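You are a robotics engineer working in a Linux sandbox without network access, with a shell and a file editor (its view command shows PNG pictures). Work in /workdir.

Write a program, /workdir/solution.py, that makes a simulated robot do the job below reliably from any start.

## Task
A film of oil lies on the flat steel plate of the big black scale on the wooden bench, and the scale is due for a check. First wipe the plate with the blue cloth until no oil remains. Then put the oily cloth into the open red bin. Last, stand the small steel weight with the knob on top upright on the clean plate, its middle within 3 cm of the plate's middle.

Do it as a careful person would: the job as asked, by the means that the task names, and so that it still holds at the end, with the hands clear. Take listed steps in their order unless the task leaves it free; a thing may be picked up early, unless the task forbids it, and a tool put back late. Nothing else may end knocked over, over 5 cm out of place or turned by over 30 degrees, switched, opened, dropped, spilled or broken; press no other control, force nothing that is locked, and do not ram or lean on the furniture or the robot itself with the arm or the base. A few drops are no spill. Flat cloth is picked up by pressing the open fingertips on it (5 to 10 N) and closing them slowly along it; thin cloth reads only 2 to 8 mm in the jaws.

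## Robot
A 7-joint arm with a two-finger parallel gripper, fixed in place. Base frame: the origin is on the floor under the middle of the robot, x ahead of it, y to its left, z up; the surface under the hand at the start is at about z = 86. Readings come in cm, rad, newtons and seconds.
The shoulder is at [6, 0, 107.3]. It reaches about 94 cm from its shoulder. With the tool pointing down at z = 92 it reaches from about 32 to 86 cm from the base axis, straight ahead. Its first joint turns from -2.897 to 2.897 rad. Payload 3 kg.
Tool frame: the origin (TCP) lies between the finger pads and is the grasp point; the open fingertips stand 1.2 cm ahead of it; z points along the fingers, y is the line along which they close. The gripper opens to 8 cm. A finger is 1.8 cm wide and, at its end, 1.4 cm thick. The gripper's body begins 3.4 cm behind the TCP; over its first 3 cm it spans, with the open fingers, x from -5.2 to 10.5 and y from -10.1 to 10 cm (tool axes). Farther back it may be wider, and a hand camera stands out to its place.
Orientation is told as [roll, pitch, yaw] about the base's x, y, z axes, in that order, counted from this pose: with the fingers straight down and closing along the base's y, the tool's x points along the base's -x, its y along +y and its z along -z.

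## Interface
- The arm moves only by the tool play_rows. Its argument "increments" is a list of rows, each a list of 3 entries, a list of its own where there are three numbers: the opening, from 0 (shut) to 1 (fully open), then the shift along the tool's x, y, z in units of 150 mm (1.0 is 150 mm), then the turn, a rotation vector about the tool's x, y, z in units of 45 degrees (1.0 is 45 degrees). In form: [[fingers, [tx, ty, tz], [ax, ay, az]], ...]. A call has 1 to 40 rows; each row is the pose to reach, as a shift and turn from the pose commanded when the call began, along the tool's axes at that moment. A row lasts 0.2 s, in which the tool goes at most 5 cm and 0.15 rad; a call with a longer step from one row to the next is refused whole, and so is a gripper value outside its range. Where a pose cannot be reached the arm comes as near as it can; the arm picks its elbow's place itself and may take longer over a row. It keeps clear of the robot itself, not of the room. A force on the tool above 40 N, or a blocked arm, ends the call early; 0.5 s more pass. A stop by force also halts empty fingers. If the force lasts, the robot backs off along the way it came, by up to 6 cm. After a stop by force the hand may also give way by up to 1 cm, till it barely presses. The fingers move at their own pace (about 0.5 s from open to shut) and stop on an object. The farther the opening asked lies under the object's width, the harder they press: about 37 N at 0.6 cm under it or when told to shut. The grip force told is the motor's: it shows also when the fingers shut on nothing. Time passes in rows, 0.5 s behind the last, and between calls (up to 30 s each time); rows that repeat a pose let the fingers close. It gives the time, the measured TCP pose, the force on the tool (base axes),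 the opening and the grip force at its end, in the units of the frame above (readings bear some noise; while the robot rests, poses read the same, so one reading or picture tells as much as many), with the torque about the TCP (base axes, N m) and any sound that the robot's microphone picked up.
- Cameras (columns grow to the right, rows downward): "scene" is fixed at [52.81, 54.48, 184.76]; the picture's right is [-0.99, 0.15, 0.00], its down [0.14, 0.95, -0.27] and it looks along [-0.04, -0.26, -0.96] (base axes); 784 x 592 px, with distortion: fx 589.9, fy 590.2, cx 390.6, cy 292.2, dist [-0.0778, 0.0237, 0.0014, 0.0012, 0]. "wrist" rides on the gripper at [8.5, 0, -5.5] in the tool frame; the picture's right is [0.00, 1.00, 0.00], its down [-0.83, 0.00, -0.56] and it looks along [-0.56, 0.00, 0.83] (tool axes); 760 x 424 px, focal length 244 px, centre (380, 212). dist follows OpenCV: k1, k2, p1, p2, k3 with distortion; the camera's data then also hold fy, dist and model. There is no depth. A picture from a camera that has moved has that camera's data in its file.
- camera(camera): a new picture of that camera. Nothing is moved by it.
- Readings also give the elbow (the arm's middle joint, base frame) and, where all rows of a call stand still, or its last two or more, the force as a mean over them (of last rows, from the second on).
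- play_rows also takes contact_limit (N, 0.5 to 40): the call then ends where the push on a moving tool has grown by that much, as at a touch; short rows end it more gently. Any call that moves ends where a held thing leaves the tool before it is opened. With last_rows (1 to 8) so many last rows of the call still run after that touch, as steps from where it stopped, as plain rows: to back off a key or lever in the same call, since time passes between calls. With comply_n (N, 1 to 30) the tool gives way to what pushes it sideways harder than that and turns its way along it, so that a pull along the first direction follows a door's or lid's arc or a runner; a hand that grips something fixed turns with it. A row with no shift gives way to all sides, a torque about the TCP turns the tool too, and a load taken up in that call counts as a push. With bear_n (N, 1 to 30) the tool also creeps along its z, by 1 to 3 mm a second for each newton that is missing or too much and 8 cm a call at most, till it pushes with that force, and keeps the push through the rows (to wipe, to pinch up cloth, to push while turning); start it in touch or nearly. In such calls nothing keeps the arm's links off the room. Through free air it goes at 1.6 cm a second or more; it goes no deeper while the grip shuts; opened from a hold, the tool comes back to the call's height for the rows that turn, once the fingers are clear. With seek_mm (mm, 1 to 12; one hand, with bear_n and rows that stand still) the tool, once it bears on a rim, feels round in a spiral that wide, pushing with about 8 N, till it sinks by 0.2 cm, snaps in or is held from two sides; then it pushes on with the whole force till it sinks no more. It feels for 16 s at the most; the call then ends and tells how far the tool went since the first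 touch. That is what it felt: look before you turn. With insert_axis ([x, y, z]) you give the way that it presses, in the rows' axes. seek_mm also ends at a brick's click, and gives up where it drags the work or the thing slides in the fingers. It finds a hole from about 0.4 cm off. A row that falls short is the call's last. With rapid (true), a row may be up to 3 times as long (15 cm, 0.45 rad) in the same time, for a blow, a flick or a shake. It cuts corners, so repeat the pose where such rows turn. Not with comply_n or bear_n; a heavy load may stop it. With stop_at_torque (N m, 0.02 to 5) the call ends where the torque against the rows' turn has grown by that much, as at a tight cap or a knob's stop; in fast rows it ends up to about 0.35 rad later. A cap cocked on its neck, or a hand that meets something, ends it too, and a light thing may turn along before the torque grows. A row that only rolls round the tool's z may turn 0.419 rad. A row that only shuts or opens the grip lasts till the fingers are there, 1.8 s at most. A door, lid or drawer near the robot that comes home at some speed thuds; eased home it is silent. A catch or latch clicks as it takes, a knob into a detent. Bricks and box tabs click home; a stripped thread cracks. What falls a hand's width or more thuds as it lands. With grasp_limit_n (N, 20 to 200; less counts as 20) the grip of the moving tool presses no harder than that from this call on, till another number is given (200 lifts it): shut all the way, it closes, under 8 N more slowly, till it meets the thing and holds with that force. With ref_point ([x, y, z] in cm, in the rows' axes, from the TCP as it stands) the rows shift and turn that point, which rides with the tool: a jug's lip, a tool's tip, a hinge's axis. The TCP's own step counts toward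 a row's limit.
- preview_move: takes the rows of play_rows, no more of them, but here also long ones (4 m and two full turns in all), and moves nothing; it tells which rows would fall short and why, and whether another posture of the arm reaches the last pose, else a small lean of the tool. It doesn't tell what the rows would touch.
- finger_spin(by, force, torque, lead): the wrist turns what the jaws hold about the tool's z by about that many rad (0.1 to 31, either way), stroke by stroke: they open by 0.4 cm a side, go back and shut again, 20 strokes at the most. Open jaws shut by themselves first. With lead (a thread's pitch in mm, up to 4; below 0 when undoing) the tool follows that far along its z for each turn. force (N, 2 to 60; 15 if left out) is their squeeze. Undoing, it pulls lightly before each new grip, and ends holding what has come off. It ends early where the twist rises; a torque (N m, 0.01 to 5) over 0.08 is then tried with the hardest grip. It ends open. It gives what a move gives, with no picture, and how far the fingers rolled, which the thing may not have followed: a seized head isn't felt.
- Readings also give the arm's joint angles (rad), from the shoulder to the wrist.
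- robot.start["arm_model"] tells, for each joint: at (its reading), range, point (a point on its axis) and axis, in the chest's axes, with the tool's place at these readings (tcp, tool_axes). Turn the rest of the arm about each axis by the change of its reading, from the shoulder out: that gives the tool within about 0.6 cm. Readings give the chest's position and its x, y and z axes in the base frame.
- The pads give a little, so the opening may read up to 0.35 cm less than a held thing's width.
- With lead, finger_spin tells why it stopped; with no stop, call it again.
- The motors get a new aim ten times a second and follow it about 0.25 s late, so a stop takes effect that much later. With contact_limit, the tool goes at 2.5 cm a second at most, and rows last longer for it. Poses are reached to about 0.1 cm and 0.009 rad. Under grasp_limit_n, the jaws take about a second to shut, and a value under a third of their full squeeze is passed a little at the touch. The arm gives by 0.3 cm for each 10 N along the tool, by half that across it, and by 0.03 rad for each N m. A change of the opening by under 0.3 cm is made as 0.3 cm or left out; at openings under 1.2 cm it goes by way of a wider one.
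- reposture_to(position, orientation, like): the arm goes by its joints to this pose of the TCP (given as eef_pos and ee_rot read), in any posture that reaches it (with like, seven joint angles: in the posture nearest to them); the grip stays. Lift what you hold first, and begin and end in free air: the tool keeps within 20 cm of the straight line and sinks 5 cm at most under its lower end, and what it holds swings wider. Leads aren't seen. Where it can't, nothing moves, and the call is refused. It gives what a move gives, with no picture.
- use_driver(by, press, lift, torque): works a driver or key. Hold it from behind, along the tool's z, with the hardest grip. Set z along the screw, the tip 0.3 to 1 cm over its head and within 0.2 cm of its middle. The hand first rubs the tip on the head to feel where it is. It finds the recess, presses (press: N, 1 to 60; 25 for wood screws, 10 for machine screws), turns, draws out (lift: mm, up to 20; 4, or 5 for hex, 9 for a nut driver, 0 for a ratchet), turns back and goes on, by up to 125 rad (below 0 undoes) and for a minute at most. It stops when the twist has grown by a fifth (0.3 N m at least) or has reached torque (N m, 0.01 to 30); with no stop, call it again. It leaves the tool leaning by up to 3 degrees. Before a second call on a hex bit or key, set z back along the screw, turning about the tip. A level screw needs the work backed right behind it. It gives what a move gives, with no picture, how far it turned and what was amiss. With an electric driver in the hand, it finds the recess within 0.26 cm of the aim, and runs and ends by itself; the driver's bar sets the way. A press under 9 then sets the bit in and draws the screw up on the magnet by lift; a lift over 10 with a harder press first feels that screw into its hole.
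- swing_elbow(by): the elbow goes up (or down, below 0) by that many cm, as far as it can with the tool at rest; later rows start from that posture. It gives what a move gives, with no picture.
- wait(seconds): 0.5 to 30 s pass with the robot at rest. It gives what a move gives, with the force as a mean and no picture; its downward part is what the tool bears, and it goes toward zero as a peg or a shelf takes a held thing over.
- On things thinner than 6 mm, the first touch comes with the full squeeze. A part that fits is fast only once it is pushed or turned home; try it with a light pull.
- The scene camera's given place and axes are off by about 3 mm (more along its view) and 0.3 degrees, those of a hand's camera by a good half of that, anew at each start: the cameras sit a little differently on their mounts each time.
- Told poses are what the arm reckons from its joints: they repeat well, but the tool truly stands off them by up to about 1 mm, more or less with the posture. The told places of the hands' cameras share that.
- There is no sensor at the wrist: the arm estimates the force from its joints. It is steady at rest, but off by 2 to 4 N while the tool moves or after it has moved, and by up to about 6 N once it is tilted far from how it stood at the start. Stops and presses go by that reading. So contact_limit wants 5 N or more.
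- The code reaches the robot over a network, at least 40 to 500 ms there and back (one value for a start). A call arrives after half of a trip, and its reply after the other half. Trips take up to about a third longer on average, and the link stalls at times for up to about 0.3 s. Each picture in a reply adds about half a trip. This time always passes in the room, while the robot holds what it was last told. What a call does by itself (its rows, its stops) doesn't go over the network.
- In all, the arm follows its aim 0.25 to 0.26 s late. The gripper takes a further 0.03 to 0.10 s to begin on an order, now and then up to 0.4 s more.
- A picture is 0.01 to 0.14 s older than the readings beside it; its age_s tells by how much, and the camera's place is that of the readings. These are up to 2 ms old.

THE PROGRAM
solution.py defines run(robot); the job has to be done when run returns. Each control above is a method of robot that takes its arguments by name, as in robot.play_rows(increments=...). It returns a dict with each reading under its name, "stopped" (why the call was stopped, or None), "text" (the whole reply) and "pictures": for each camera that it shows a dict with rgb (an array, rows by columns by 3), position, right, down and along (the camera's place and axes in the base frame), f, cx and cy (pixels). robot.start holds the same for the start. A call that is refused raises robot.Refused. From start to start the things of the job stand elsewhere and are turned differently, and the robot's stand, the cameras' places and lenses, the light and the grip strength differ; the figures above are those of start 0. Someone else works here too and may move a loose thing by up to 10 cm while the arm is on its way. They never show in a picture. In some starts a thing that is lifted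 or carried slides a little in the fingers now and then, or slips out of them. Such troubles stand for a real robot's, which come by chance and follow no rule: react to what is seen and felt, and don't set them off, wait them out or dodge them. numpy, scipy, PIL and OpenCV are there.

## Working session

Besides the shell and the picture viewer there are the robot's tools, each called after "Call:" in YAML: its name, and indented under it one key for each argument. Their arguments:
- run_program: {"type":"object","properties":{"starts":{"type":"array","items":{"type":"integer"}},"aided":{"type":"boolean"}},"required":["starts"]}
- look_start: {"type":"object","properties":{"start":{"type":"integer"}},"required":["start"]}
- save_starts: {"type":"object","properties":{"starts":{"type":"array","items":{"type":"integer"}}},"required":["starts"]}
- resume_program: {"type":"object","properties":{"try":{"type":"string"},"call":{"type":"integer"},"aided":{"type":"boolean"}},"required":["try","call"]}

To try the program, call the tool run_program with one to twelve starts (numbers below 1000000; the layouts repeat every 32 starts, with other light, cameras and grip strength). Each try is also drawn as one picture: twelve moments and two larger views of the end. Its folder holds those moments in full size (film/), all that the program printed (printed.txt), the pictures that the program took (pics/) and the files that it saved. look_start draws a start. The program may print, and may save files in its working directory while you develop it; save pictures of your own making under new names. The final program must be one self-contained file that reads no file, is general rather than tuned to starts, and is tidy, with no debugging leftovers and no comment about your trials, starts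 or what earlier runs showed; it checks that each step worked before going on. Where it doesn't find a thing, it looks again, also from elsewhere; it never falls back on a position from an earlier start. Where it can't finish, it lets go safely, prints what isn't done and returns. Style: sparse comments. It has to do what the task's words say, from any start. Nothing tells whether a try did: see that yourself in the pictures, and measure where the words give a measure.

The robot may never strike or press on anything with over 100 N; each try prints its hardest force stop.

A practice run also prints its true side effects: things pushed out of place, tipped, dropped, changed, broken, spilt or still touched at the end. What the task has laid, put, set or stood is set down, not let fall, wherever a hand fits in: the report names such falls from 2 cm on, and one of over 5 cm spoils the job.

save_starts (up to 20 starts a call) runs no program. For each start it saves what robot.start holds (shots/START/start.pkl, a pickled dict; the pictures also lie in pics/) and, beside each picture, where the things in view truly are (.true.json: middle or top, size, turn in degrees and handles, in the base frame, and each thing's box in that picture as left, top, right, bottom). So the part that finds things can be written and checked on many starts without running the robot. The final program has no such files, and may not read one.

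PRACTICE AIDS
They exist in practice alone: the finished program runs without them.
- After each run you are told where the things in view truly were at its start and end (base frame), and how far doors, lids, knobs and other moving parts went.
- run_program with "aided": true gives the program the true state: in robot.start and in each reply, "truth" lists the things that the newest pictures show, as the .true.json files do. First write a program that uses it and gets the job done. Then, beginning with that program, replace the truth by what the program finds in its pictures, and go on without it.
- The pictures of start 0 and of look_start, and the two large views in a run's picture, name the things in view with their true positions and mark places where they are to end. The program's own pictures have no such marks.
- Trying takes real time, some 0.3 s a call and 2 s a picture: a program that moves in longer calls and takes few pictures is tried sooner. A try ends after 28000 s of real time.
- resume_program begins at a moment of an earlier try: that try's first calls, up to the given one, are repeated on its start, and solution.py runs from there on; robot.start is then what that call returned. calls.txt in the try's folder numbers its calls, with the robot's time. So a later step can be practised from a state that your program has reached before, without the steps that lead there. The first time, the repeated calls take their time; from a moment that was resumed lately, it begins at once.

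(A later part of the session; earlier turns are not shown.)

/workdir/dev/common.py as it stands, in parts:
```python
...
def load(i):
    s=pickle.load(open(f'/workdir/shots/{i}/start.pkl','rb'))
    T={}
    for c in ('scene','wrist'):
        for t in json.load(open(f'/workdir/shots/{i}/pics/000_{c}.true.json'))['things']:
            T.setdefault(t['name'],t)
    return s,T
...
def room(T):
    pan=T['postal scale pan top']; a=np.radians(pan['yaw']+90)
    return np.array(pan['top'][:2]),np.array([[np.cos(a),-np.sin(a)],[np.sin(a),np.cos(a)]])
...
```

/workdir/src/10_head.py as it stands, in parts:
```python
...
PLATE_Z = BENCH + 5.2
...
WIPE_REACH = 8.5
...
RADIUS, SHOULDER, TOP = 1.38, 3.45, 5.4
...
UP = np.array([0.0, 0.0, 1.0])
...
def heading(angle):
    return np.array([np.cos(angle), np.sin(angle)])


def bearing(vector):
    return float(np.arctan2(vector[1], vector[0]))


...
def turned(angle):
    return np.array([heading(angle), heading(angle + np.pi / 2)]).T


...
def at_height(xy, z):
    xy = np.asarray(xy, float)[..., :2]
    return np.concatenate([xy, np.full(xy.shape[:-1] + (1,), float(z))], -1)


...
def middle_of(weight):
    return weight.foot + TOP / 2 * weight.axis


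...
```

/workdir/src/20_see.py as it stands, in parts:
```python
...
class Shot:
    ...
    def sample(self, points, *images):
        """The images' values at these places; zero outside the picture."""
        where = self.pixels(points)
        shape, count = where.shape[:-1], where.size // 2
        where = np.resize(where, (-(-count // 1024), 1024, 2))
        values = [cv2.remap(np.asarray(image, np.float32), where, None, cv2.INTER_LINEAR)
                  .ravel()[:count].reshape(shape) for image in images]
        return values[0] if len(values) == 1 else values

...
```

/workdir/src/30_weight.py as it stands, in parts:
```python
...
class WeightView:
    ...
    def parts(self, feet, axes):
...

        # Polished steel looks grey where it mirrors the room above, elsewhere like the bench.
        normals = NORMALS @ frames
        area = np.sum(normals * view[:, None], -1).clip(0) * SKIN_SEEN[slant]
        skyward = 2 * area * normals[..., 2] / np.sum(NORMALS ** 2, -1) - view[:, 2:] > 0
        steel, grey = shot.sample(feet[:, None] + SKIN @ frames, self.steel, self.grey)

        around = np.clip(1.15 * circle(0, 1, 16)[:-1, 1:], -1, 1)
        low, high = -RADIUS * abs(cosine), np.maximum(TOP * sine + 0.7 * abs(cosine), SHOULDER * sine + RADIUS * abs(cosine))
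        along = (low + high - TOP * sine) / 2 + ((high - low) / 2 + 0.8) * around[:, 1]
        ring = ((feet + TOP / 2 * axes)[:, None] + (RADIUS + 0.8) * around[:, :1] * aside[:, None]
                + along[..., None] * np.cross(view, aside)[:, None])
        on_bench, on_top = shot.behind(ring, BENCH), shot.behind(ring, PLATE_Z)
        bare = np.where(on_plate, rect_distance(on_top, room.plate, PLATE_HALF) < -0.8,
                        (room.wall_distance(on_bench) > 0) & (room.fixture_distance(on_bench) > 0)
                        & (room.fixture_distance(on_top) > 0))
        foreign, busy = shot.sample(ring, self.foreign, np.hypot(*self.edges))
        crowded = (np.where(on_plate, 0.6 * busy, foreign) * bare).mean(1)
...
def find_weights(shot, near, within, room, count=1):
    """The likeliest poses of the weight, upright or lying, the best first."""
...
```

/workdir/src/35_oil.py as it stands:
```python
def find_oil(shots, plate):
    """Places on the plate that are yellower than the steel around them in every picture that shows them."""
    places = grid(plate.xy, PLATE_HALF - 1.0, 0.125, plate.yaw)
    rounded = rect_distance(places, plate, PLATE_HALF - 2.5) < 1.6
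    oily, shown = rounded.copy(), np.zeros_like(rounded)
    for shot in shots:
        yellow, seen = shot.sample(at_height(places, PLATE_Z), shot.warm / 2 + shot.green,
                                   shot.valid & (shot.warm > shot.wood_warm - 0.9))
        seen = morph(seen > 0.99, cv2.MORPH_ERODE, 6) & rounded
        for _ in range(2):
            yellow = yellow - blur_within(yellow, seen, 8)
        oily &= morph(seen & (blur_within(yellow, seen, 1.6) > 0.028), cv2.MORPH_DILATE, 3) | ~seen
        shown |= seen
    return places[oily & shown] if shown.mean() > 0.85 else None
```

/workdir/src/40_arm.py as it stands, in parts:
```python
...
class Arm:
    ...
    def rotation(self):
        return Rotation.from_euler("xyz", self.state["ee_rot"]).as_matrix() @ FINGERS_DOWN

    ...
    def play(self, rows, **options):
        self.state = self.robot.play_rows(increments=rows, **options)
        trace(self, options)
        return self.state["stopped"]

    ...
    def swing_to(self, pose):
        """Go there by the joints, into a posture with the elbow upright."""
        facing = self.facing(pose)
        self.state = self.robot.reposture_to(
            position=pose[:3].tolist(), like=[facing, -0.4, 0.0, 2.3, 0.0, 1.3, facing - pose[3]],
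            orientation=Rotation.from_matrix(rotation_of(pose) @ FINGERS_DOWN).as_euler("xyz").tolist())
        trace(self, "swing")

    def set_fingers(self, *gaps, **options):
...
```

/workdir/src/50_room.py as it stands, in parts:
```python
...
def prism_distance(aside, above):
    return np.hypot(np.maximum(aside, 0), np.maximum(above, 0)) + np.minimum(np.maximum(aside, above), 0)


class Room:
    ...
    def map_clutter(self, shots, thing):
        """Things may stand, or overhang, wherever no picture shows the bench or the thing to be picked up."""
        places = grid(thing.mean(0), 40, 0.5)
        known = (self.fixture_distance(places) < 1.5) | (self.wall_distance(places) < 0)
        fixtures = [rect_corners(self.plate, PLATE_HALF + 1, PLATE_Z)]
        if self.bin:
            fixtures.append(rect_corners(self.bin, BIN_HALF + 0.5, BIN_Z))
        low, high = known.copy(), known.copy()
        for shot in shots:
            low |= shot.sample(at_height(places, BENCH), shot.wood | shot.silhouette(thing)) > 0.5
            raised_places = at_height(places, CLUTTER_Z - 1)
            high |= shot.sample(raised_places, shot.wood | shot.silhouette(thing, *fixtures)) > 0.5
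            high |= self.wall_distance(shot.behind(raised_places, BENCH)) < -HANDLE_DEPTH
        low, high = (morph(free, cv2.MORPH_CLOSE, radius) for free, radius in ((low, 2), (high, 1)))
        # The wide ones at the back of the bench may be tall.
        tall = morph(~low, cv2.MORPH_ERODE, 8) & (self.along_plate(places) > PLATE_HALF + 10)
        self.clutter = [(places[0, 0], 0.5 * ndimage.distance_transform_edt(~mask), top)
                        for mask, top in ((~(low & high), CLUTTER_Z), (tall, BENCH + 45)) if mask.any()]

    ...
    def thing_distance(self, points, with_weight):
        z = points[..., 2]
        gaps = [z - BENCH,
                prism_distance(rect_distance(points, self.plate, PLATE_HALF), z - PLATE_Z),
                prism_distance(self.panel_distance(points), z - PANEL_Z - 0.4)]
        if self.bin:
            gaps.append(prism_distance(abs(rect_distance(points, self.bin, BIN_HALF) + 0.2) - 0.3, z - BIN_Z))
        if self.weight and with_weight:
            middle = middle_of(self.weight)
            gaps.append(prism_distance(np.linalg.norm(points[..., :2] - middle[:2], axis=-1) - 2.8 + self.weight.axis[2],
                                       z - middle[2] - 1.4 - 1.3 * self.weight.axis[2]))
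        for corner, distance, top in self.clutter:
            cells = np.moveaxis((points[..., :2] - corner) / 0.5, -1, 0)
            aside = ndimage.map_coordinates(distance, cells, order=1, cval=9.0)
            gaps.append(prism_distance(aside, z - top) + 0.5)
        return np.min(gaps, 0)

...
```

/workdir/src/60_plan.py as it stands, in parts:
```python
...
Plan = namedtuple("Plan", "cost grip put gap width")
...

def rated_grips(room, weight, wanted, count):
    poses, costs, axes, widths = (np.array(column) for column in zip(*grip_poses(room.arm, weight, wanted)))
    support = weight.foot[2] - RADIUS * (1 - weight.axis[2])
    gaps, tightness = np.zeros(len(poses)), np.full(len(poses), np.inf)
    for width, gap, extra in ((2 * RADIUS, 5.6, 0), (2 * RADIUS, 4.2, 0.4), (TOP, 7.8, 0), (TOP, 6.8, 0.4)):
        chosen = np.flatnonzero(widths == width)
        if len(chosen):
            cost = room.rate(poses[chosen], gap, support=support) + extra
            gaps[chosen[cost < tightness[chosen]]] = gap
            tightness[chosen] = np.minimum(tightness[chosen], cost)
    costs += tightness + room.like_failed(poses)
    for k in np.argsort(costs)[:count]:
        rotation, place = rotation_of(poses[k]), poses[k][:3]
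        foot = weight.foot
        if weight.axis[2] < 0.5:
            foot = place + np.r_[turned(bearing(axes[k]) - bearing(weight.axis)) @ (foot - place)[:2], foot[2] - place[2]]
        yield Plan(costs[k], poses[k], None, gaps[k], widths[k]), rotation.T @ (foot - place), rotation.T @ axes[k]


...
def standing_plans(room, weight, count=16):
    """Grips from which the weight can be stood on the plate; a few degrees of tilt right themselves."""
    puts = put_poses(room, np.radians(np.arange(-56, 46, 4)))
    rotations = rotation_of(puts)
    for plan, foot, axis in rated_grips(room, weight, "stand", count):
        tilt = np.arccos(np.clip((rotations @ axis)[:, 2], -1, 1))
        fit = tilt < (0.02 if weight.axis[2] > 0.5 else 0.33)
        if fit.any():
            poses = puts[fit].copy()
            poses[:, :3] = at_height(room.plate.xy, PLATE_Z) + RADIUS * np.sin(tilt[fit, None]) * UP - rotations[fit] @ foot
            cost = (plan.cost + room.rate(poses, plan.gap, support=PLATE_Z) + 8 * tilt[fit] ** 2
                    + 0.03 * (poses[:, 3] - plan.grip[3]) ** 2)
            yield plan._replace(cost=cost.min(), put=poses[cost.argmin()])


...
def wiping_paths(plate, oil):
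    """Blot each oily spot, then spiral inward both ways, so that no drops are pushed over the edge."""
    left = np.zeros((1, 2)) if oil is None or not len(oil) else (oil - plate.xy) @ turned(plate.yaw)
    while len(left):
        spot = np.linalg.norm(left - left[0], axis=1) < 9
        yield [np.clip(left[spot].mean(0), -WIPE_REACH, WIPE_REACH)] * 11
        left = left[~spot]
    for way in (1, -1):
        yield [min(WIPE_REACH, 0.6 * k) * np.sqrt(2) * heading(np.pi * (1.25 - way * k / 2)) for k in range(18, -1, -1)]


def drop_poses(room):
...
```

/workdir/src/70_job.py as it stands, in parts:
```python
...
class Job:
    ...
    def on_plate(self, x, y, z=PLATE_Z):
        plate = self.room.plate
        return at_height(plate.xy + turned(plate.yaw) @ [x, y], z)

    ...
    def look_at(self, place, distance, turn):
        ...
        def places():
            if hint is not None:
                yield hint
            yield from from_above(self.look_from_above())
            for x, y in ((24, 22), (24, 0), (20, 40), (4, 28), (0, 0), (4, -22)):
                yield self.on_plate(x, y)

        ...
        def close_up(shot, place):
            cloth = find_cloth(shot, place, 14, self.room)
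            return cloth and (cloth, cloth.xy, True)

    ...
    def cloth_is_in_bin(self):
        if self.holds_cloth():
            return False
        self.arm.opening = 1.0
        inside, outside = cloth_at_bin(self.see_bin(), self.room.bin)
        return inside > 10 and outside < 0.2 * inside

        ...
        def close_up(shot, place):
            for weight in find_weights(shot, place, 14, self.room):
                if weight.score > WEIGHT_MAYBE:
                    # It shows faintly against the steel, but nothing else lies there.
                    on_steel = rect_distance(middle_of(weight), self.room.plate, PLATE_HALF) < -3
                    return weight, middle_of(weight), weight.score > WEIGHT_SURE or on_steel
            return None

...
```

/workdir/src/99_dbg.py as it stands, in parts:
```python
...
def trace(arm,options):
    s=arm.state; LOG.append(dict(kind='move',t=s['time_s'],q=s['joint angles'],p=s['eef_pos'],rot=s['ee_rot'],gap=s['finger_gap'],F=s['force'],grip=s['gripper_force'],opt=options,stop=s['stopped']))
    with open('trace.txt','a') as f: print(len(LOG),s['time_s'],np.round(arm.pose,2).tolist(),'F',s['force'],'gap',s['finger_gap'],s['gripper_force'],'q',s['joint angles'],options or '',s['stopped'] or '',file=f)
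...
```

```bash
cd /workdir; cat src/70_job.py; cat src/99_dbg.py
```

```text
# ---------------------------------------------------------------- the job

class Job:
    def __init__(self, robot):
        self.robot = robot
        self.arm = Arm(robot)
        self.room = Room(self.arm)
        self.overview = Shot(robot.start["pictures"]["scene"], self.arm.solids("scene"))
        self.sightings = []
        self.cloth_xy = None

    def on_plate(self, x, y, z=PLATE_Z):
        plate = self.room.plate
        return at_height(plate.xy + turned(plate.yaw) @ [x, y], z)

    def over_plate(self, x, y, z):
        place = self.on_plate(x, y, z)
        return pose_of(place, self.arm.within_roll(self.room.plate.yaw, place))

    def go(self, goal, **options):
        stopped = self.arm.follow(self.room.route(goal, max(self.arm.gap, 3.0)), **options)
        if stopped:
            raise Hindered(stopped)

    def rise(self):
        self.arm.follow([raised(self.arm.pose, max(CARRY_Z, self.arm.position[2]))], step=2.0)

    def first_reachable(self, poses):
        return next((pose for pose in poses if self.arm.reaches([pose])), None)

    def touch_down(self, pose, limit):
        """Lower the hand toward the pose until it bears; a stop high above it has to repeat itself."""
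        for _ in range(4):
            before = self.arm.position[2]
            stopped = self.arm.follow([shifted(pose, -1.5 * UP)], step=0.35, contact_limit=limit)
            if not stopped or "left the tool" in stopped:
                return False
            if self.arm.position[2] < pose[2] + 0.4 or before - self.arm.position[2] < 0.35:
                return True
        return False

    # ------------------------------------------------------------ looking

    def find_scale(self):
        """Bring the hand over the plate; returns the picture that confirms it from there."""
        arm, room = self.arm, self.room
        shot = Shot(self.robot.start["pictures"]["wrist"], arm.solids("wrist"))
        for _ in range(4):
            room.plate = find_plate(self.overview, arm.shoulder, 80) or find_plate(shot, arm.shoulder, 80)
            if room.plate:
                arm.swing_to(self.over_plate(-2, 0, BENCH + 26))
                shot = arm.look()
                if self.update_plate(shot):
                    return shot
            aside = arm.facing(arm.position) - 0.45
            arm.swing_to(pose_of(at_height(arm.shoulder[:2] + 40 * heading(aside), BENCH + 32), aside))
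            self.overview, shot = arm.look("scene"), arm.look()
        raise Failed("the scale was not found")

    def survey(self):
        room = self.room
        shot = self.find_scale()
        for attempt in range(2):
            overview = self.look_from_above() if attempt else self.overview
            room.bin = find_bin(overview, room.plate.xy, 50) or room.bin
            room.wall = room.wall or find_wall(overview, room.plate.xy, 60, room.plate)
            cloth = find_cloth(overview, room.plate.xy, 45, room)
            if room.bin and cloth:
                break
        self.cloth_xy = cloth and cloth.xy
        self.update_wall(shot, room.plate.xy)
        if room.wall is None:
            self.look_at(self.on_plate(20, 18), 32, 0.0)
        room.weight = next(iter(self.weights_from_above(overview, WEIGHT_SURE)), None)

    def weights_from_above(self, shot, least):
        return [weight for weight in find_weights(shot, self.on_plate(12, 14), 34, self.room, 3) if weight.score > least]

    def look(self):
        """A picture from the hand's camera; where it shows the plate, that is measured anew."""
        shot = self.arm.look()
        self.update_plate(shot)
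        return shot

    def update_plate(self, shot):
        """Take the median of the sightings that agree with the newest one."""
        old = self.room.plate
        plate = find_plate(shot, old.xy, 12)
        if plate:
            seen = np.r_[plate.xy, old.yaw + wrapped(plate.yaw - old.yaw, np.pi / 2)]
            self.sightings = [other for other in self.sightings
                              if np.linalg.norm((other - seen) * [1, 1, PLATE_HALF]) < 1.6] + [seen]
            middle = np.median(self.sightings, 0)
            self.room.plate = Rect(middle[:2], middle[2])
        return plate is not None

    def update_wall(self, shot, near):
        wall, old = find_wall(shot, near, 45, self.room.plate), self.room.wall
        if wall and (old is None or old.normal @ wall.normal > 0.99 and abs((wall.xy - old.xy) @ old.normal) < 3):
            self.room.wall = wall

    def look_from_above(self):
        self.go(self.over_plate(0, -8, BENCH + 24))
        self.overview = self.arm.look("scene")
        return self.overview

    def look_at(self, place, distance, turn):
        room = self.room
        target = at_height(place, room.ground(place[:2]) + 2)
        known = room.wall
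        # Where the cabinet has not been seen, it may stand right behind the target.
        room.wall = known or Wall(target[:2] + 3 * heading(room.plate.yaw), -heading(room.plate.yaw))
        try:
            pose = self.first_reachable(view_poses(room, target, distance, turn))
            if pose is None:
                return None
            self.go(pose)
        finally:
            room.wall = known
        shot = self.look()
        self.update_wall(shot, place)
        return shot

    def search(self, hint, from_above, close_up, distance):
        """Look with the hand's camera at the hint, then where the scene camera suggests, then all over.

        close_up(shot, place) gives the thing, its place and whether it is sure, or nothing.
        """
        def places():
            if hint is not None:
                yield hint
            yield from from_above(self.look_from_above())
            for x, y in ((24, 22), (24, 0), (20, 40), (4, 28), (0, 0), (4, -22)):
                yield self.on_plate(x, y)

        self.arm.opening = 1.0
        for turn in (0.0, 0.8):
            for place in places():
                was_sure = False
                for _ in range(2):
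                    shot = self.look_at(place, distance, turn)
                    found = shot and close_up(shot, place)
                    if not found:
                        break
                    thing, seen_at, sure = found
                    if (sure or was_sure) and np.linalg.norm(seen_at[:2] - place[:2]) < 5:
                        return thing, shot
                    place, was_sure = seen_at, sure
        return None, None

    # ------------------------------------------------------------ the cloth

    def find_cloth(self):
        def from_above(shot):
            cloth = find_cloth(shot, self.room.plate.xy, 45, self.room)
            return [cloth.xy] if cloth else []

        def close_up(shot, place):
            cloth = find_cloth(shot, place, 14, self.room)
            return cloth and (cloth, cloth.xy, True)

        cloth, shot = self.search(self.cloth_xy, from_above, close_up, 30)
        if cloth is None:
            raise Failed("the cloth was not found")
        self.cloth_xy = cloth.xy
        return cloth, shot

    def holds_cloth(self):
        return 0.12 < self.arm.gap < 2.5 and self.arm.opening == 0

    def take_cloth(self):
        if self.holds_cloth():
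            return
        arm, room = self.arm, self.room
        cloth, shot = self.find_cloth()
        room.map_clutter([self.overview, shot], np.c_[cloth.places, room.ground(cloth.places)])
        pinch = next((entry for entry in pinches(room, cloth) if arm.reaches([entry.pose])), None)
        if pinch is None:
            raise Hindered("the cloth cannot be reached")
        _, pose, gap, press = pinch
        arm.opening = gap / 8
        self.go(shifted(pose, 10 * UP))
        near = self.look()
        blue, valid = near.sample(np.c_[cloth.places, room.ground(cloth.places)], near.blue, near.valid)
        if blue.sum() < (0.4 if cloth.crumpled else 0.8) * valid.sum():
            raise Hindered("the cloth is not where it was seen")
        arm.follow([shifted(pose, (3 if press else 6) * UP)], step=2.0)
        if press:
            self.touch_down(pose, 6)
            arm.set_fingers(*[gap] * 4, bear_n=7)
            arm.set_fingers(*np.linspace(gap, 0, 14), 0, 0, bear_n=7)
        else:
            arm.follow([pose], step=0.5, contact_limit=6)
            arm.set_fingers(*np.linspace(gap, 0, 8), 0, 0)
        arm.follow([raised(arm.pose, max(CARRY_Z, pose[2] + 16))], step=2.5)
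        if not self.holds_cloth():
            room.failed.append(pose)
            raise Hindered("the cloth did not stay in the fingers")

    def with_cloth(self, action, *arguments):
        """Do a step of the cloth's work; after a mishap, rise and begin that step again."""
        for _ in range(7):
            try:
                return action(*arguments)
            except Hindered as trouble:
                print("Trying again:", trouble)
                self.cloth_xy = self.arm.position[:2]
                self.rise()
        raise Failed("the cloth could not be handled")

    def oil_left(self):
        """Oily places on the plate, as seen past the hanging cloth from both sides."""
        shots = []
        for side in (19, -19):
            self.go(self.over_plate(-2, side, CARRY_Z + 3))
            shots.append(self.look())
        return find_oil(shots, self.room.plate)

    def wipe_along(self, path):
        arm = self.arm
        self.take_cloth()
        self.go(self.over_plate(*path[0], CARRY_Z))
        self.go(self.over_plate(*path[0], PLATE_Z + 4.5))
        if not self.touch_down(self.over_plate(*path[0], PLATE_Z + 1.8), 6):
            raise Hindered("the cloth did not meet the plate")
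        stopped = arm.follow([self.over_plate(*xy, arm.position[2]) for xy in path[1:]], step=1.8, bear_n=7)
        if stopped or not self.holds_cloth():
            raise Hindered(stopped or "the cloth slipped out")
        self.go(raised(arm.pose, CARRY_Z))

    def wipe_plate(self):
        self.with_cloth(self.take_cloth)
        oil = self.with_cloth(self.oil_left)
        for _ in range(4):
            for path in wiping_paths(self.room.plate, oil):
                self.with_cloth(self.wipe_along, path)
            oil = self.with_cloth(self.oil_left)
            if oil is not None and not len(oil):
                return
        raise Failed("the plate does not look clean")

    def see_bin(self):
        """Find the bin with the hand's camera from between it and the scale, else with the scene camera."""
        arm, room = self.arm, self.room
        for attempt in range(4):
            if room.bin is None or attempt:
                room.bin = find_bin(self.look_from_above(), room.plate.xy, 50) or room.bin
            place = room.bin.xy if room.bin else self.on_plate(-12, 30 * (-1) ** attempt)[:2]
            way = bearing(place - room.plate.xy)
            yaw = arm.facing(place) + wrapped(way + np.pi / 2 - arm.facing(place), np.pi)
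            self.go(pose_of(at_height(place - 16 * heading(way) + 3 * heading(yaw), CARRY_Z + 4), yaw))
            shot = self.look()
            found = find_bin(shot, place, 16)
            room.bin = found or room.bin
            if room.bin and (attempt > 1 or found and np.linalg.norm(found.xy - place) < 4):
                return shot
        raise Failed("the bin was not found")

    def lay_cloth(self):
        arm = self.arm
        self.see_bin()
        pose = self.first_reachable(drop_poses(self.room))
        if pose is None:
            raise Failed("the bin cannot be reached")
        beside = np.r_[arm.position[:2], CARRY_Z, pose[3:]]
        stopped = (arm.follow([beside, raised(pose, CARRY_Z)], step=2.0)
                   or arm.follow([raised(pose, BIN_Z + 6)], step=1.5))
        if not stopped:
            arm.follow([pose], step=0.6, contact_limit=10)
            arm.set_fingers(1.4, 2.8, 2.8, 2.8)
        arm.follow([raised(arm.pose, max(arm.position[2], BIN_Z + 10)), beside], step=2.0)
        if stopped:
            raise Hindered(stopped)

    def cloth_is_in_bin(self):
        if self.holds_cloth():
            return False
        self.arm.opening = 1.0
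        inside, outside = cloth_at_bin(self.see_bin(), self.room.bin)
        return inside > 10 and outside < 0.2 * inside

    def bin_cloth(self):
        lays = 0
        while not self.cloth_is_in_bin():
            if lays == 4:
                raise Failed("the cloth does not lie in the bin")
            self.take_cloth()
            self.lay_cloth()
            self.cloth_xy = self.room.bin.xy
            lays += 1

    # ------------------------------------------------------------ the weight

    def find_weight(self, hint):
        def from_above(shot):
            return [middle_of(weight) for weight in self.weights_from_above(shot, WEIGHT_MAYBE)]

        def close_up(shot, place):
            for weight in find_weights(shot, place, 14, self.room):
                if weight.score > WEIGHT_MAYBE:
                    # It shows faintly against the steel, but nothing else lies there.
                    on_steel = rect_distance(middle_of(weight), self.room.plate, PLATE_HALF) < -3
                    return weight, middle_of(weight), weight.score > WEIGHT_SURE or on_steel
            return None

        weight, shot = self.search(hint, from_above, close_up, 21)
        if weight is None:
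            raise Failed("the weight was not found")
        return weight, shot

    def plan_for(self, weight, shot):
        room = self.room
        room.map_clutter([self.overview, shot], weight_hull(weight, 0.4))
        plans = list(standing_plans(room, weight))
        if weight.axis[2] < 0.5:
            plans += laying_plans(room, weight)
        for plan in sorted(plans, key=lambda entry: entry.cost):
            if plan.cost < UNSAFE + 10 and self.arm.reaches([drawn_back(plan.grip, 7), plan.grip, plan.put]):
                return plan
        raise Hindered("the weight cannot be reached")

    def take_weight(self, weight, shot, plan):
        arm = self.arm
        arm.opening = plan.gap / 8
        self.go(drawn_back(plan.grip, 7))
        near = arm.look()
        if track_weight([near], weight, self.room).score < WEIGHT_MAYBE:
            raise Hindered("the weight is not where it was seen")
        change = middle_of(track_weight([shot, near], weight, self.room)) - middle_of(weight)
        if np.linalg.norm(change) > 0.8:
            raise Hindered("the weight has moved")
        grip = shifted(plan.grip, change)
        arm.follow([drawn_back(grip, 4)], step=1.5)
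        arm.follow([grip], step=0.6, contact_limit=8)
        if np.linalg.norm(arm.position - grip[:3]) < 0.6:
            arm.set_fingers(plan.width + 0.7, 0, 0)
            if arm.gap > 2.2:
                return
        self.room.failed.append(grip)
        arm.set_fingers(plan.gap, plan.gap)
        arm.follow([drawn_back(grip, 7)], step=1.5)
        raise Hindered("the fingers missed the weight")

    def put_weight(self, plan):
        arm = self.arm
        self.room.weight = None
        # High enough to clear the plate even if the weight slides down to its knob.
        over = raised(plan.put, PLATE_Z + TOP + 1.4)
        clear = drawn_back(arm.pose, 3)
        stopped = (arm.follow([clear, raised(clear, over[2])], step=1.5)
                   or arm.follow(self.room.route(over, arm.gap), step=2.5))
        if arm.gap < 0.8:
            raise Hindered("the weight slipped out")
        if stopped:
            self.go(over, step=1.5)
        if not self.touch_down(plan.put, 5):
            raise Hindered("the weight did not meet the plate")
        arm.set_fingers(min(arm.gap + 0.7, 8), plan.gap, plan.gap)
        arm.follow([drawn_back(arm.pose, 8)], step=2.0)

    def stand_weight(self):
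        arm, room = self.arm, self.room
        self.overview = arm.look("scene")
        hint = room.weight and middle_of(room.weight)
        for _ in range(20):
            try:
                weight, shot = self.find_weight(hint)
                room.weight, hint = weight, middle_of(weight)
                if weight.axis[2] > 0.5 and np.linalg.norm(weight.foot[:2] - room.plate.xy) < 1.8:
                    return
                plan = self.plan_for(weight, shot)
                self.take_weight(weight, shot, plan)
                hint = None
                self.put_weight(plan)
                hint = self.on_plate(0, 0)
            except Hindered as trouble:
                print("Trying again:", trouble)
                if hint is None:
                    hint = arm.position
                    self.let_go()
                    self.robot.wait(seconds=2)
        raise Failed("the weight does not stand on the plate")

    def let_go(self):
        """Lower whatever is held onto what lies below it, open the fingers and rise."""
        arm = self.arm
        if arm.opening == 0 and arm.gap > 0.12:
            self.touch_down(raised(arm.pose, BENCH + 2.5), 6)
            arm.set_fingers(*[min(arm.gap + 2.5, 8)] * 3)
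        self.rise()


def run(robot):
    job = Job(robot)
    steps = [("finding the scale", job.survey), ("wiping the plate", job.wipe_plate),
             ("putting the cloth into the bin", lambda: job.with_cloth(job.bin_cloth)),
             ("standing the weight on the plate", job.stand_weight)]
    for k, (_, step) in enumerate(steps):
        try:
            step()
        except (Failed, Hindered, robot.Refused) as trouble:
            print(f"Stopped: {trouble}. Not done: {'; '.join(name for name, _ in steps[k:])}.")
            job.let_go()
            return
    print("The plate is wiped, the cloth is in the bin and the weight stands on the plate.")

DBG=[]
import pickle
LOG=[]; VERB=[True]
def trace(arm,options):
    s=arm.state; LOG.append(dict(kind='move',t=s['time_s'],q=s['joint angles'],p=s['eef_pos'],rot=s['ee_rot'],gap=s['finger_gap'],F=s['force'],grip=s['gripper_force'],opt=options,stop=s['stopped']))
    with open('trace.txt','a') as f: print(len(LOG),s['time_s'],np.round(arm.pose,2).tolist(),'F',s['force'],'gap',s['finger_gap'],s['gripper_force'],'q',s['joint angles'],options or '',s['stopped'] or '',file=f)
def note(*a):
    with open('trace.txt','a') as f: print('#',*a,file=f)
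TRUTH={}
def _look(self,camera='wrist'):
    r=self.robot.camera(camera=camera); tr=r.get('truth') or []
    tr=tr['things'] if isinstance(tr,dict) else tr
    if tr and not any(t['name']=='check weight' for t in tr): TRUTH.pop('check weight',None)
    TRUTH.update({t['name']:t for t in tr})
    hand=(self.position,self.rotation,self.gap) if camera=='wrist' else None
    LOG.append(dict(kind='pic',pic=r['pictures'][camera],hand=hand,solids=self.solids(camera),truth=dict(TRUTH)))
    note('pic',camera,sum(e['kind']=='pic' for e in LOG)-1)
    return Shot(r['pictures'][camera],self.solids(camera))
Arm.look=_look
def _wrap(cls,name,fmt):
    f=getattr(cls,name)
    def g(*a,**k):
        r=f(*a,**k); note(name,fmt(r)); return r
    setattr(cls,name,g)
_r=lambda v:np.round(v,2).tolist()
def _gwrap(name,fmt):
    f=globals()[name]
    def g(*a,**k):
        r=f(*a,**k); note(name,fmt(r)); return r
    globals()[name]=g
_w=lambda w:(_r(middle_of(w)),_r(w.axis),round(w.score,2))
_tw=lambda:[TRUTH.get('check weight',{}).get(k) for k in('centre','tilt')]
if __name__!='sol':
    _gwrap('find_weights',lambda r:([_w(w) for w in r],_tw()))
    _gwrap('track_weight',lambda r:(_w(r),_tw()))
_wrap(Job,'plan_for',lambda p:(_r(p.cost),_r(p.grip),_r(p.put),p.width))
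if __name__!='sol':
    _gwrap('find_plate',lambda r:r and (_r(r.xy),_r(r.yaw)))
    _gwrap('find_bin',lambda r:r and (_r(r.xy),_r(r.yaw)))
    _gwrap('find_wall',lambda r:r and (_r(r.xy),_r(r.normal)))
    _gwrap('find_cloth',lambda r:r and (_r(r.xy),len(r.places)*.16))
    _gwrap('cloth_at_bin',_r)
    _gwrap('find_oil',lambda r:r if r is None else (len(r)/64,_r(r.mean(0)) if len(r) else ''))
_run=run
def run(robot):
    try: _run(robot)
    finally: pickle.dump(LOG,open('log.pkl','wb'))
```

```bash
cd /workdir; python - <<'E'
import re
p='src/40_arm.py'; s=open(p).read()
s=s.replace("        trace(self, options)\n","").replace('        trace(self, "swing")\n',"")
open(p,'w').write(s)
p='src/99_dbg.py'; s=open(p).read()
s=s.replace("Arm.look=_look\n","""Arm.look=_look
_play,_swing=Arm.play,Arm.swing_to
def _p(self,rows,**o):
    r=_play(self,rows,**o); trace(self,o); return r
def _s(self,pose):
    _swing(self,pose); trace(self,'swing')
Arm.play,Arm.swing_to=_p,_s
""")
open(p,'w').write(s)
E
cat > dev/final.sh <<'E'
#!/bin/bash
cd /workdir; cat src/[1-7]*.py > solution.py; python -m py_compile solution.py && rm -rf __pycache__
E
bash dev/final.sh; awk 'length>120{print FILENAME": "FNR": "length}' src/[1-7]*.py; grep -h cloth_at_bin runs/0{11,14,15,21}_*/trace.txt | tr '\n' ' '; echo; grep -h cloth_at_bin runs/025_*/trace.txt | tr '\n' ' '
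python - <<'E'
import ast,collections
src=open('/workdir/solution.py').read(); t=ast.parse(src)
names=collections.Counter()
for n in ast.walk(t):
    if isinstance(n,ast.Name) and isinstance(n.ctx,ast.Load): names[n.id]+=1
    if isinstance(n,ast.Attribute) and isinstance(n.ctx,ast.Load): names[n.attr]+=1
for n in ast.walk(t):
    if isinstance(n,(ast.FunctionDef,ast.ClassDef)) and not names[n.name] and not n.name.startswith('__'): print('unused def',n.name)
    if isinstance(n,ast.Attribute) and isinstance(n.ctx,ast.Store) and not names[n.attr]: print('unused attr',n.attr)
    if isinstance(n,ast.alias) and not names[(n.asname or n.name)]: print('unused import',n.name)
for n in t.body:
    if isinstance(n,ast.Assign):
        for x in ast.walk(n.targets[0]):
            if isinstance(x,ast.Name) and not names[x.id]: print('unused global',x.id)
for f in ast.walk(t):
    if isinstance(f,ast.FunctionDef):
        st={x.id for x in ast.walk(f) if isinstance(x,ast.Name) and isinstance(x.ctx,ast.Store)}|{a.arg for a in f.args.args}
        ld={x.id for x in ast.walk(f) if isinstance(x,ast.Name) and isinstance(x.ctx,ast.Load)}
        u=st-ld-{'_','self'}
        if u: print('unused local',f.name,u)
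E
```

```text
src/30_weight.py: 92: 125
src/50_room.py: 109: 121
src/60_plan.py: 48: 122
src/60_plan.py: 66: 124
src/70_job.py: 79: 121
# cloth_at_bin [37.25, 0.0] # cloth_at_bin [40.56, 0.0] # cloth_at_bin [34.31, 0.0] # cloth_at_bin [31.19, 0.0] # cloth_at_bin [39.12, 0.0] # cloth_at_bin [37.31, 0.0] # cloth_at_bin [30.12, 0.0] # cloth_at_bin [30.56, 0.0] # cloth_at_bin [18.44, 0.0] # cloth_at_bin [31.81, 0.0] # cloth_at_bin [23.44, 0.0] # cloth_at_bin [39.19, 0.0] # cloth_at_bin [21.75, 0.0] # cloth_at_bin [29.75, 0.0] # cloth_at_bin [38.12, 0.0] # cloth_at_bin [13.62, 0.0] # cloth_at_bin [28.81, 0.0] # cloth_at_bin [47.94, 0.0] # cloth_at_bin [41.25, 0.0] # cloth_at_bin [40.38, 0.0] # cloth_at_bin [35.69, 0.0] # cloth_at_bin [35.62, 0.0] # cloth_at_bin [34.5, 0.0] 
# cloth_at_bin [16.5, 44.38] # cloth_at_bin [0.0, 0.0] # cloth_at_bin [33.75, 0.0] # cloth_at_bin [29.88, 58.0] # cloth_at_bin [44.94, 5.0] # cloth_at_bin [22.75, 23.19] # cloth_at_bin [18.44, 0.38] # cloth_at_bin [6.88, 61.69] # cloth_at_bin [44.81, 8.56] unused def run
```

```bash
cd /workdir; python - <<'E'
def sub(p,a,b):
    s=open(p).read(); assert s.count(a)==1,(p,a,s.count(a)); open(p,'w').write(s.replace(a,b))
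sub('src/20_see.py',"where = np.resize(where, (-(-count // 1024), 1024, 2))","where = np.resize(where, (count // 1024 + 1, 1024, 2))")
sub('src/30_weight.py',"""        low, high = -RADIUS * abs(cosine), np.maximum(TOP * sine + 0.7 * abs(cosine), SHOULDER * sine + RADIUS * abs(cosine))
""","""        low = -RADIUS * abs(cosine)
        high = np.maximum(TOP * sine + 0.7 * abs(cosine), SHOULDER * sine + RADIUS * abs(cosine))
""")
sub('src/50_room.py',"""            gaps.append(prism_distance(np.linalg.norm(points[..., :2] - middle[:2], axis=-1) - 2.8 + self.weight.axis[2],
                                       z - middle[2] - 1.4 - 1.3 * self.weight.axis[2]))
""","""            aside = np.linalg.norm(points[..., :2] - middle[:2], axis=-1) - 2.8 + upright
            gaps.append(prism_distance(aside, z - middle[2] - 1.4 - 1.3 * upright))
""")
sub('src/50_room.py',"            middle = middle_of(self.weight)\n","            middle, upright = middle_of(self.weight), self.weight.axis[2]\n")
sub('src/50_room.py',"# The wide ones at the back of the bench may be tall.","# Wide things at the back of the bench may be tall.")
sub('src/60_plan.py',"""        foot = weight.foot
        if weight.axis[2] < 0.5:
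            foot = place + np.r_[turned(bearing(axes[k]) - bearing(weight.axis)) @ (foot - place)[:2], foot[2] - place[2]]
        yield Plan(costs[k], poses[k], None, gaps[k], widths[k]), rotation.T @ (foot - place), rotation.T @ axes[k]
""","""        to_foot = weight.foot - place
        if weight.axis[2] < 0.5:
            to_foot[:2] = turned(bearing(axes[k]) - bearing(weight.axis)) @ to_foot[:2]
        yield Plan(costs[k], poses[k], None, gaps[k], widths[k]), rotation.T @ to_foot, rotation.T @ axes[k]
""")
sub('src/60_plan.py',"""def rated_grips(room, weight, wanted, count):
""","""def rated_grips(room, weight, wanted, count):
    \"\"\"The best grips, each with the weight's foot and axis in the tool's frame.\"\"\"
""")
sub('src/60_plan.py',"""            poses[:, :3] = at_height(room.plate.xy, PLATE_Z) + RADIUS * np.sin(tilt[fit, None]) * UP - rotations[fit] @ foot
""","""            feet = at_height(room.plate.xy, PLATE_Z) + RADIUS * np.sin(tilt[fit, None]) * UP
            poses[:, :3] = feet - rotations[fit] @ foot
""")
sub('src/60_plan.py',"""        yield [min(WIPE_REACH, 0.6 * k) * np.sqrt(2) * heading(np.pi * (1.25 - way * k / 2)) for k in range(18, -1, -1)]
""","""        yield [min(WIPE_REACH, 0.6 * k) * np.sqrt(2) * heading(np.pi * (1.25 - way * k / 2))
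               for k in range(18, -1, -1)]
""")
sub('src/70_job.py',"""        return [weight for weight in find_weights(shot, self.on_plate(12, 14), 34, self.room, 3) if weight.score > least]
""","""        weights = find_weights(shot, self.on_plate(12, 14), 34, self.room, 3)
        return [weight for weight in weights if weight.score > least]
""")
sub('src/70_job.py',"""            for place in places():
                was_sure = False
                for _ in range(2):
                    shot = self.look_at(place, distance, turn)
                    found = shot and close_up(shot, place)
                    if not found:
                        break
                    thing, seen_at, sure = found
                    if (sure or was_sure) and np.linalg.norm(seen_at[:2] - place[:2]) < 5:
                        return thing, shot
                    place, was_sure = seen_at, sure
""","""            for place in places():
                aim, was_sure = place, False
                for _ in range(2):
                    shot = self.look_at(aim, distance, turn)
                    found = shot and close_up(shot, aim)
                    if not found:
                        break
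                    thing, seen_at, sure = found
                    if (sure or was_sure) and np.linalg.norm(seen_at[:2] - aim[:2]) < 5:
                        return thing, shot
                    aim, was_sure = seen_at, sure
""")
sub('src/70_job.py',"""    def cloth_is_in_bin(self):
""","""    def cloth_is_in_bin(self, overhang):
""")
sub('src/70_job.py',"return inside > 10 and outside < 0.2 * inside","return inside > 6 and outside <= overhang * inside")
sub('src/70_job.py',"while not self.cloth_is_in_bin():","while not self.cloth_is_in_bin(0.05 * max(lays, 1)):")
sub('src/35_oil.py',"""if shown.mean() > 0.85 else None
""","""if shown.mean() > 0.85 else None

""")
s=open('src/40_arm.py').read(); open('src/40_arm.py','w').write(s.rstrip('\n')+'\n\n')
s=open('src/20_see.py').read(); print(repr(s[:80])); print(repr(open('src/10_head.py').read()[-80:]))
E
bash dev/final.sh; awk 'length>120{print FILENAME": "FNR": "length}' solution.py; grep -n -B4 -A3 '^# ----' solution.py; grep -n '#' solution.py | grep -v -- '-----'
python - <<'E'
import json,glob,collections,numpy as np
c=collections.defaultdict(list)
fs=glob.glob('/workdir/shots/*/pics/*scene.true.json')
print(len(fs))
for f in fs:
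    d=json.load(open(f)); d=d['things'] if isinstance(d,dict) else d
    for t in d:
        p=t.get('centre') or t.get('top') or t.get('middle')
        if p: c[t['name']].append(p[2])
for k,v in c.items(): print(k,len(v),min(v),max(v))
E
```

```text
'\n# ---------------------------------------------------------------- seeing\n\nclas'
'ramp(value, low, high):\n    return np.clip((value - low) / (high - low), 0, 1)\n\n'
105-def ramp(value, low, high):
106-    return np.clip((value - low) / (high - low), 0, 1)
107-
108-
109:# ---------------------------------------------------------------- seeing
110-
111-class Shot:
112-    """A picture as log colour ratios, with its camera; what lies behind the given solids is not valid."""
--
486-        shown |= seen
487-    return places[oily & shown] if shown.mean() > 0.85 else None
488-
489-
490:# ---------------------------------------------------------------- moving
491-
492-# A pose is (x, y, z, yaw, lean x, lean y); the lean is the way the fingers point, times its angle.
493-FINGERS_DOWN = np.diag([-1.0, 1.0, -1.0])
--
634-    def look(self, camera="wrist"):
635-        return Shot(self.robot.camera(camera=camera)["pictures"][camera], self.solids(camera))
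636-
637-
638:# ---------------------------------------------------------------- keeping clear
639-
640-UNSAFE = 100.0
641-
--
807-        corners = np.array([here, *min(routes, key=cost)])
808-        return list(corners[1:][np.linalg.norm(np.diff(corners, axis=0), axis=1) > 1e-3]) or [goal]
809-
810-
811:# ---------------------------------------------------------------- planning
812-
813-Plan = namedtuple("Plan", "cost grip put gap width")
814-Pinch = namedtuple("Pinch", "cost pose gap press")
--
971-    costs = costs + room.rate(poses, 2.8)
972-    return [poses[k] for k in np.argsort(costs)[:10] if costs[k] < UNSAFE]
973-
974-
975:# ---------------------------------------------------------------- the job
976-
977-class Job:
978-    def __init__(self, robot):
27:# The weight's outline as (height over its foot, radius).
205:    # The panel is black, and more likely to face the robot than not.
307:# The weight's model has its axes along the weight, aside, and toward the camera.
360:        # Edge directions as doubled angles, so that clutter cancels out.
389:        # Polished steel looks grey where it mirrors the room above, elsewhere like the bench.
492:# A pose is (x, y, z, yaw, lean x, lean y); the lean is the way the fingers point, times its angle.
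726:        # Wide things at the back of the bench may be tall.
1086:        # Where the cabinet has not been seen, it may stand right behind the target.
1276:                    # It shows faintly against the steel, but nothing else lies there.
1322:        # High enough to clear the plate even if the weight slides down to its knob.
180
microfiber cloth 180 86.1 86.1
reject bin 180 88.7 88.7
check weight 180 88.7 88.7
postal scale pan top 180 91.2 91.2
postal scale tare button 143 89.1 89.1
postal scale pan 143 90.9 90.9
sensor housing 92 87.2 87.2
postal scale 140 87.7 87.7
insert press ram 69 113.6 113.6
insert press lever 46 124.7 124.7
postal scale power switch 163 89.2 89.2
magnifier lamp head 98 120.7 120.7
magnifier lamp arm 21 118.7 118.7
safety goggles 52 89.7 89.7
color fan deck purple leaf 29 89.1 89.1
color fan deck pink leaf 25 88.8 88.8
color fan deck red leaf 19 88.4 88.4
color fan deck orange leaf 16 88.1 88.1
color fan deck yellow leaf 15 87.7 87.7
insert press sliding jig 23 88.2 88.2
idler wheel 31 86.8 86.8
insert press power switch 26 90.8 90.8
insulating tape 22 86.9 86.9
color fan deck 12 87.8 87.8
color fan deck green leaf 10 87.3 87.3
flux bottle 12 91.5 91.5
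color fan deck teal leaf 8 87.0 87.0
color fan deck blue leaf 4 86.6 86.6
arbor press ram 15 110.7 110.7
arbor press lever 3 126.3 126.3
arbor press sliding jig 2 88.2 88.2
bench power supply test fan 4 93.6 93.6
hardware cabinet springs drawer 14 108.8 108.8
disc magnet 21 107.6 107.6
star knob 7 101.8 101.8
notebook 5 86.6 86.6
threaded insert 3 107.8 107.8
sticky notes 1 86.5 86.5
hardware cabinet clips drawer 7 102.0 102.0
hardware cabinet magnets drawer 4 108.8 108.8
test cube 2 101.5 101.5
washer 2 93.9 93.9
```

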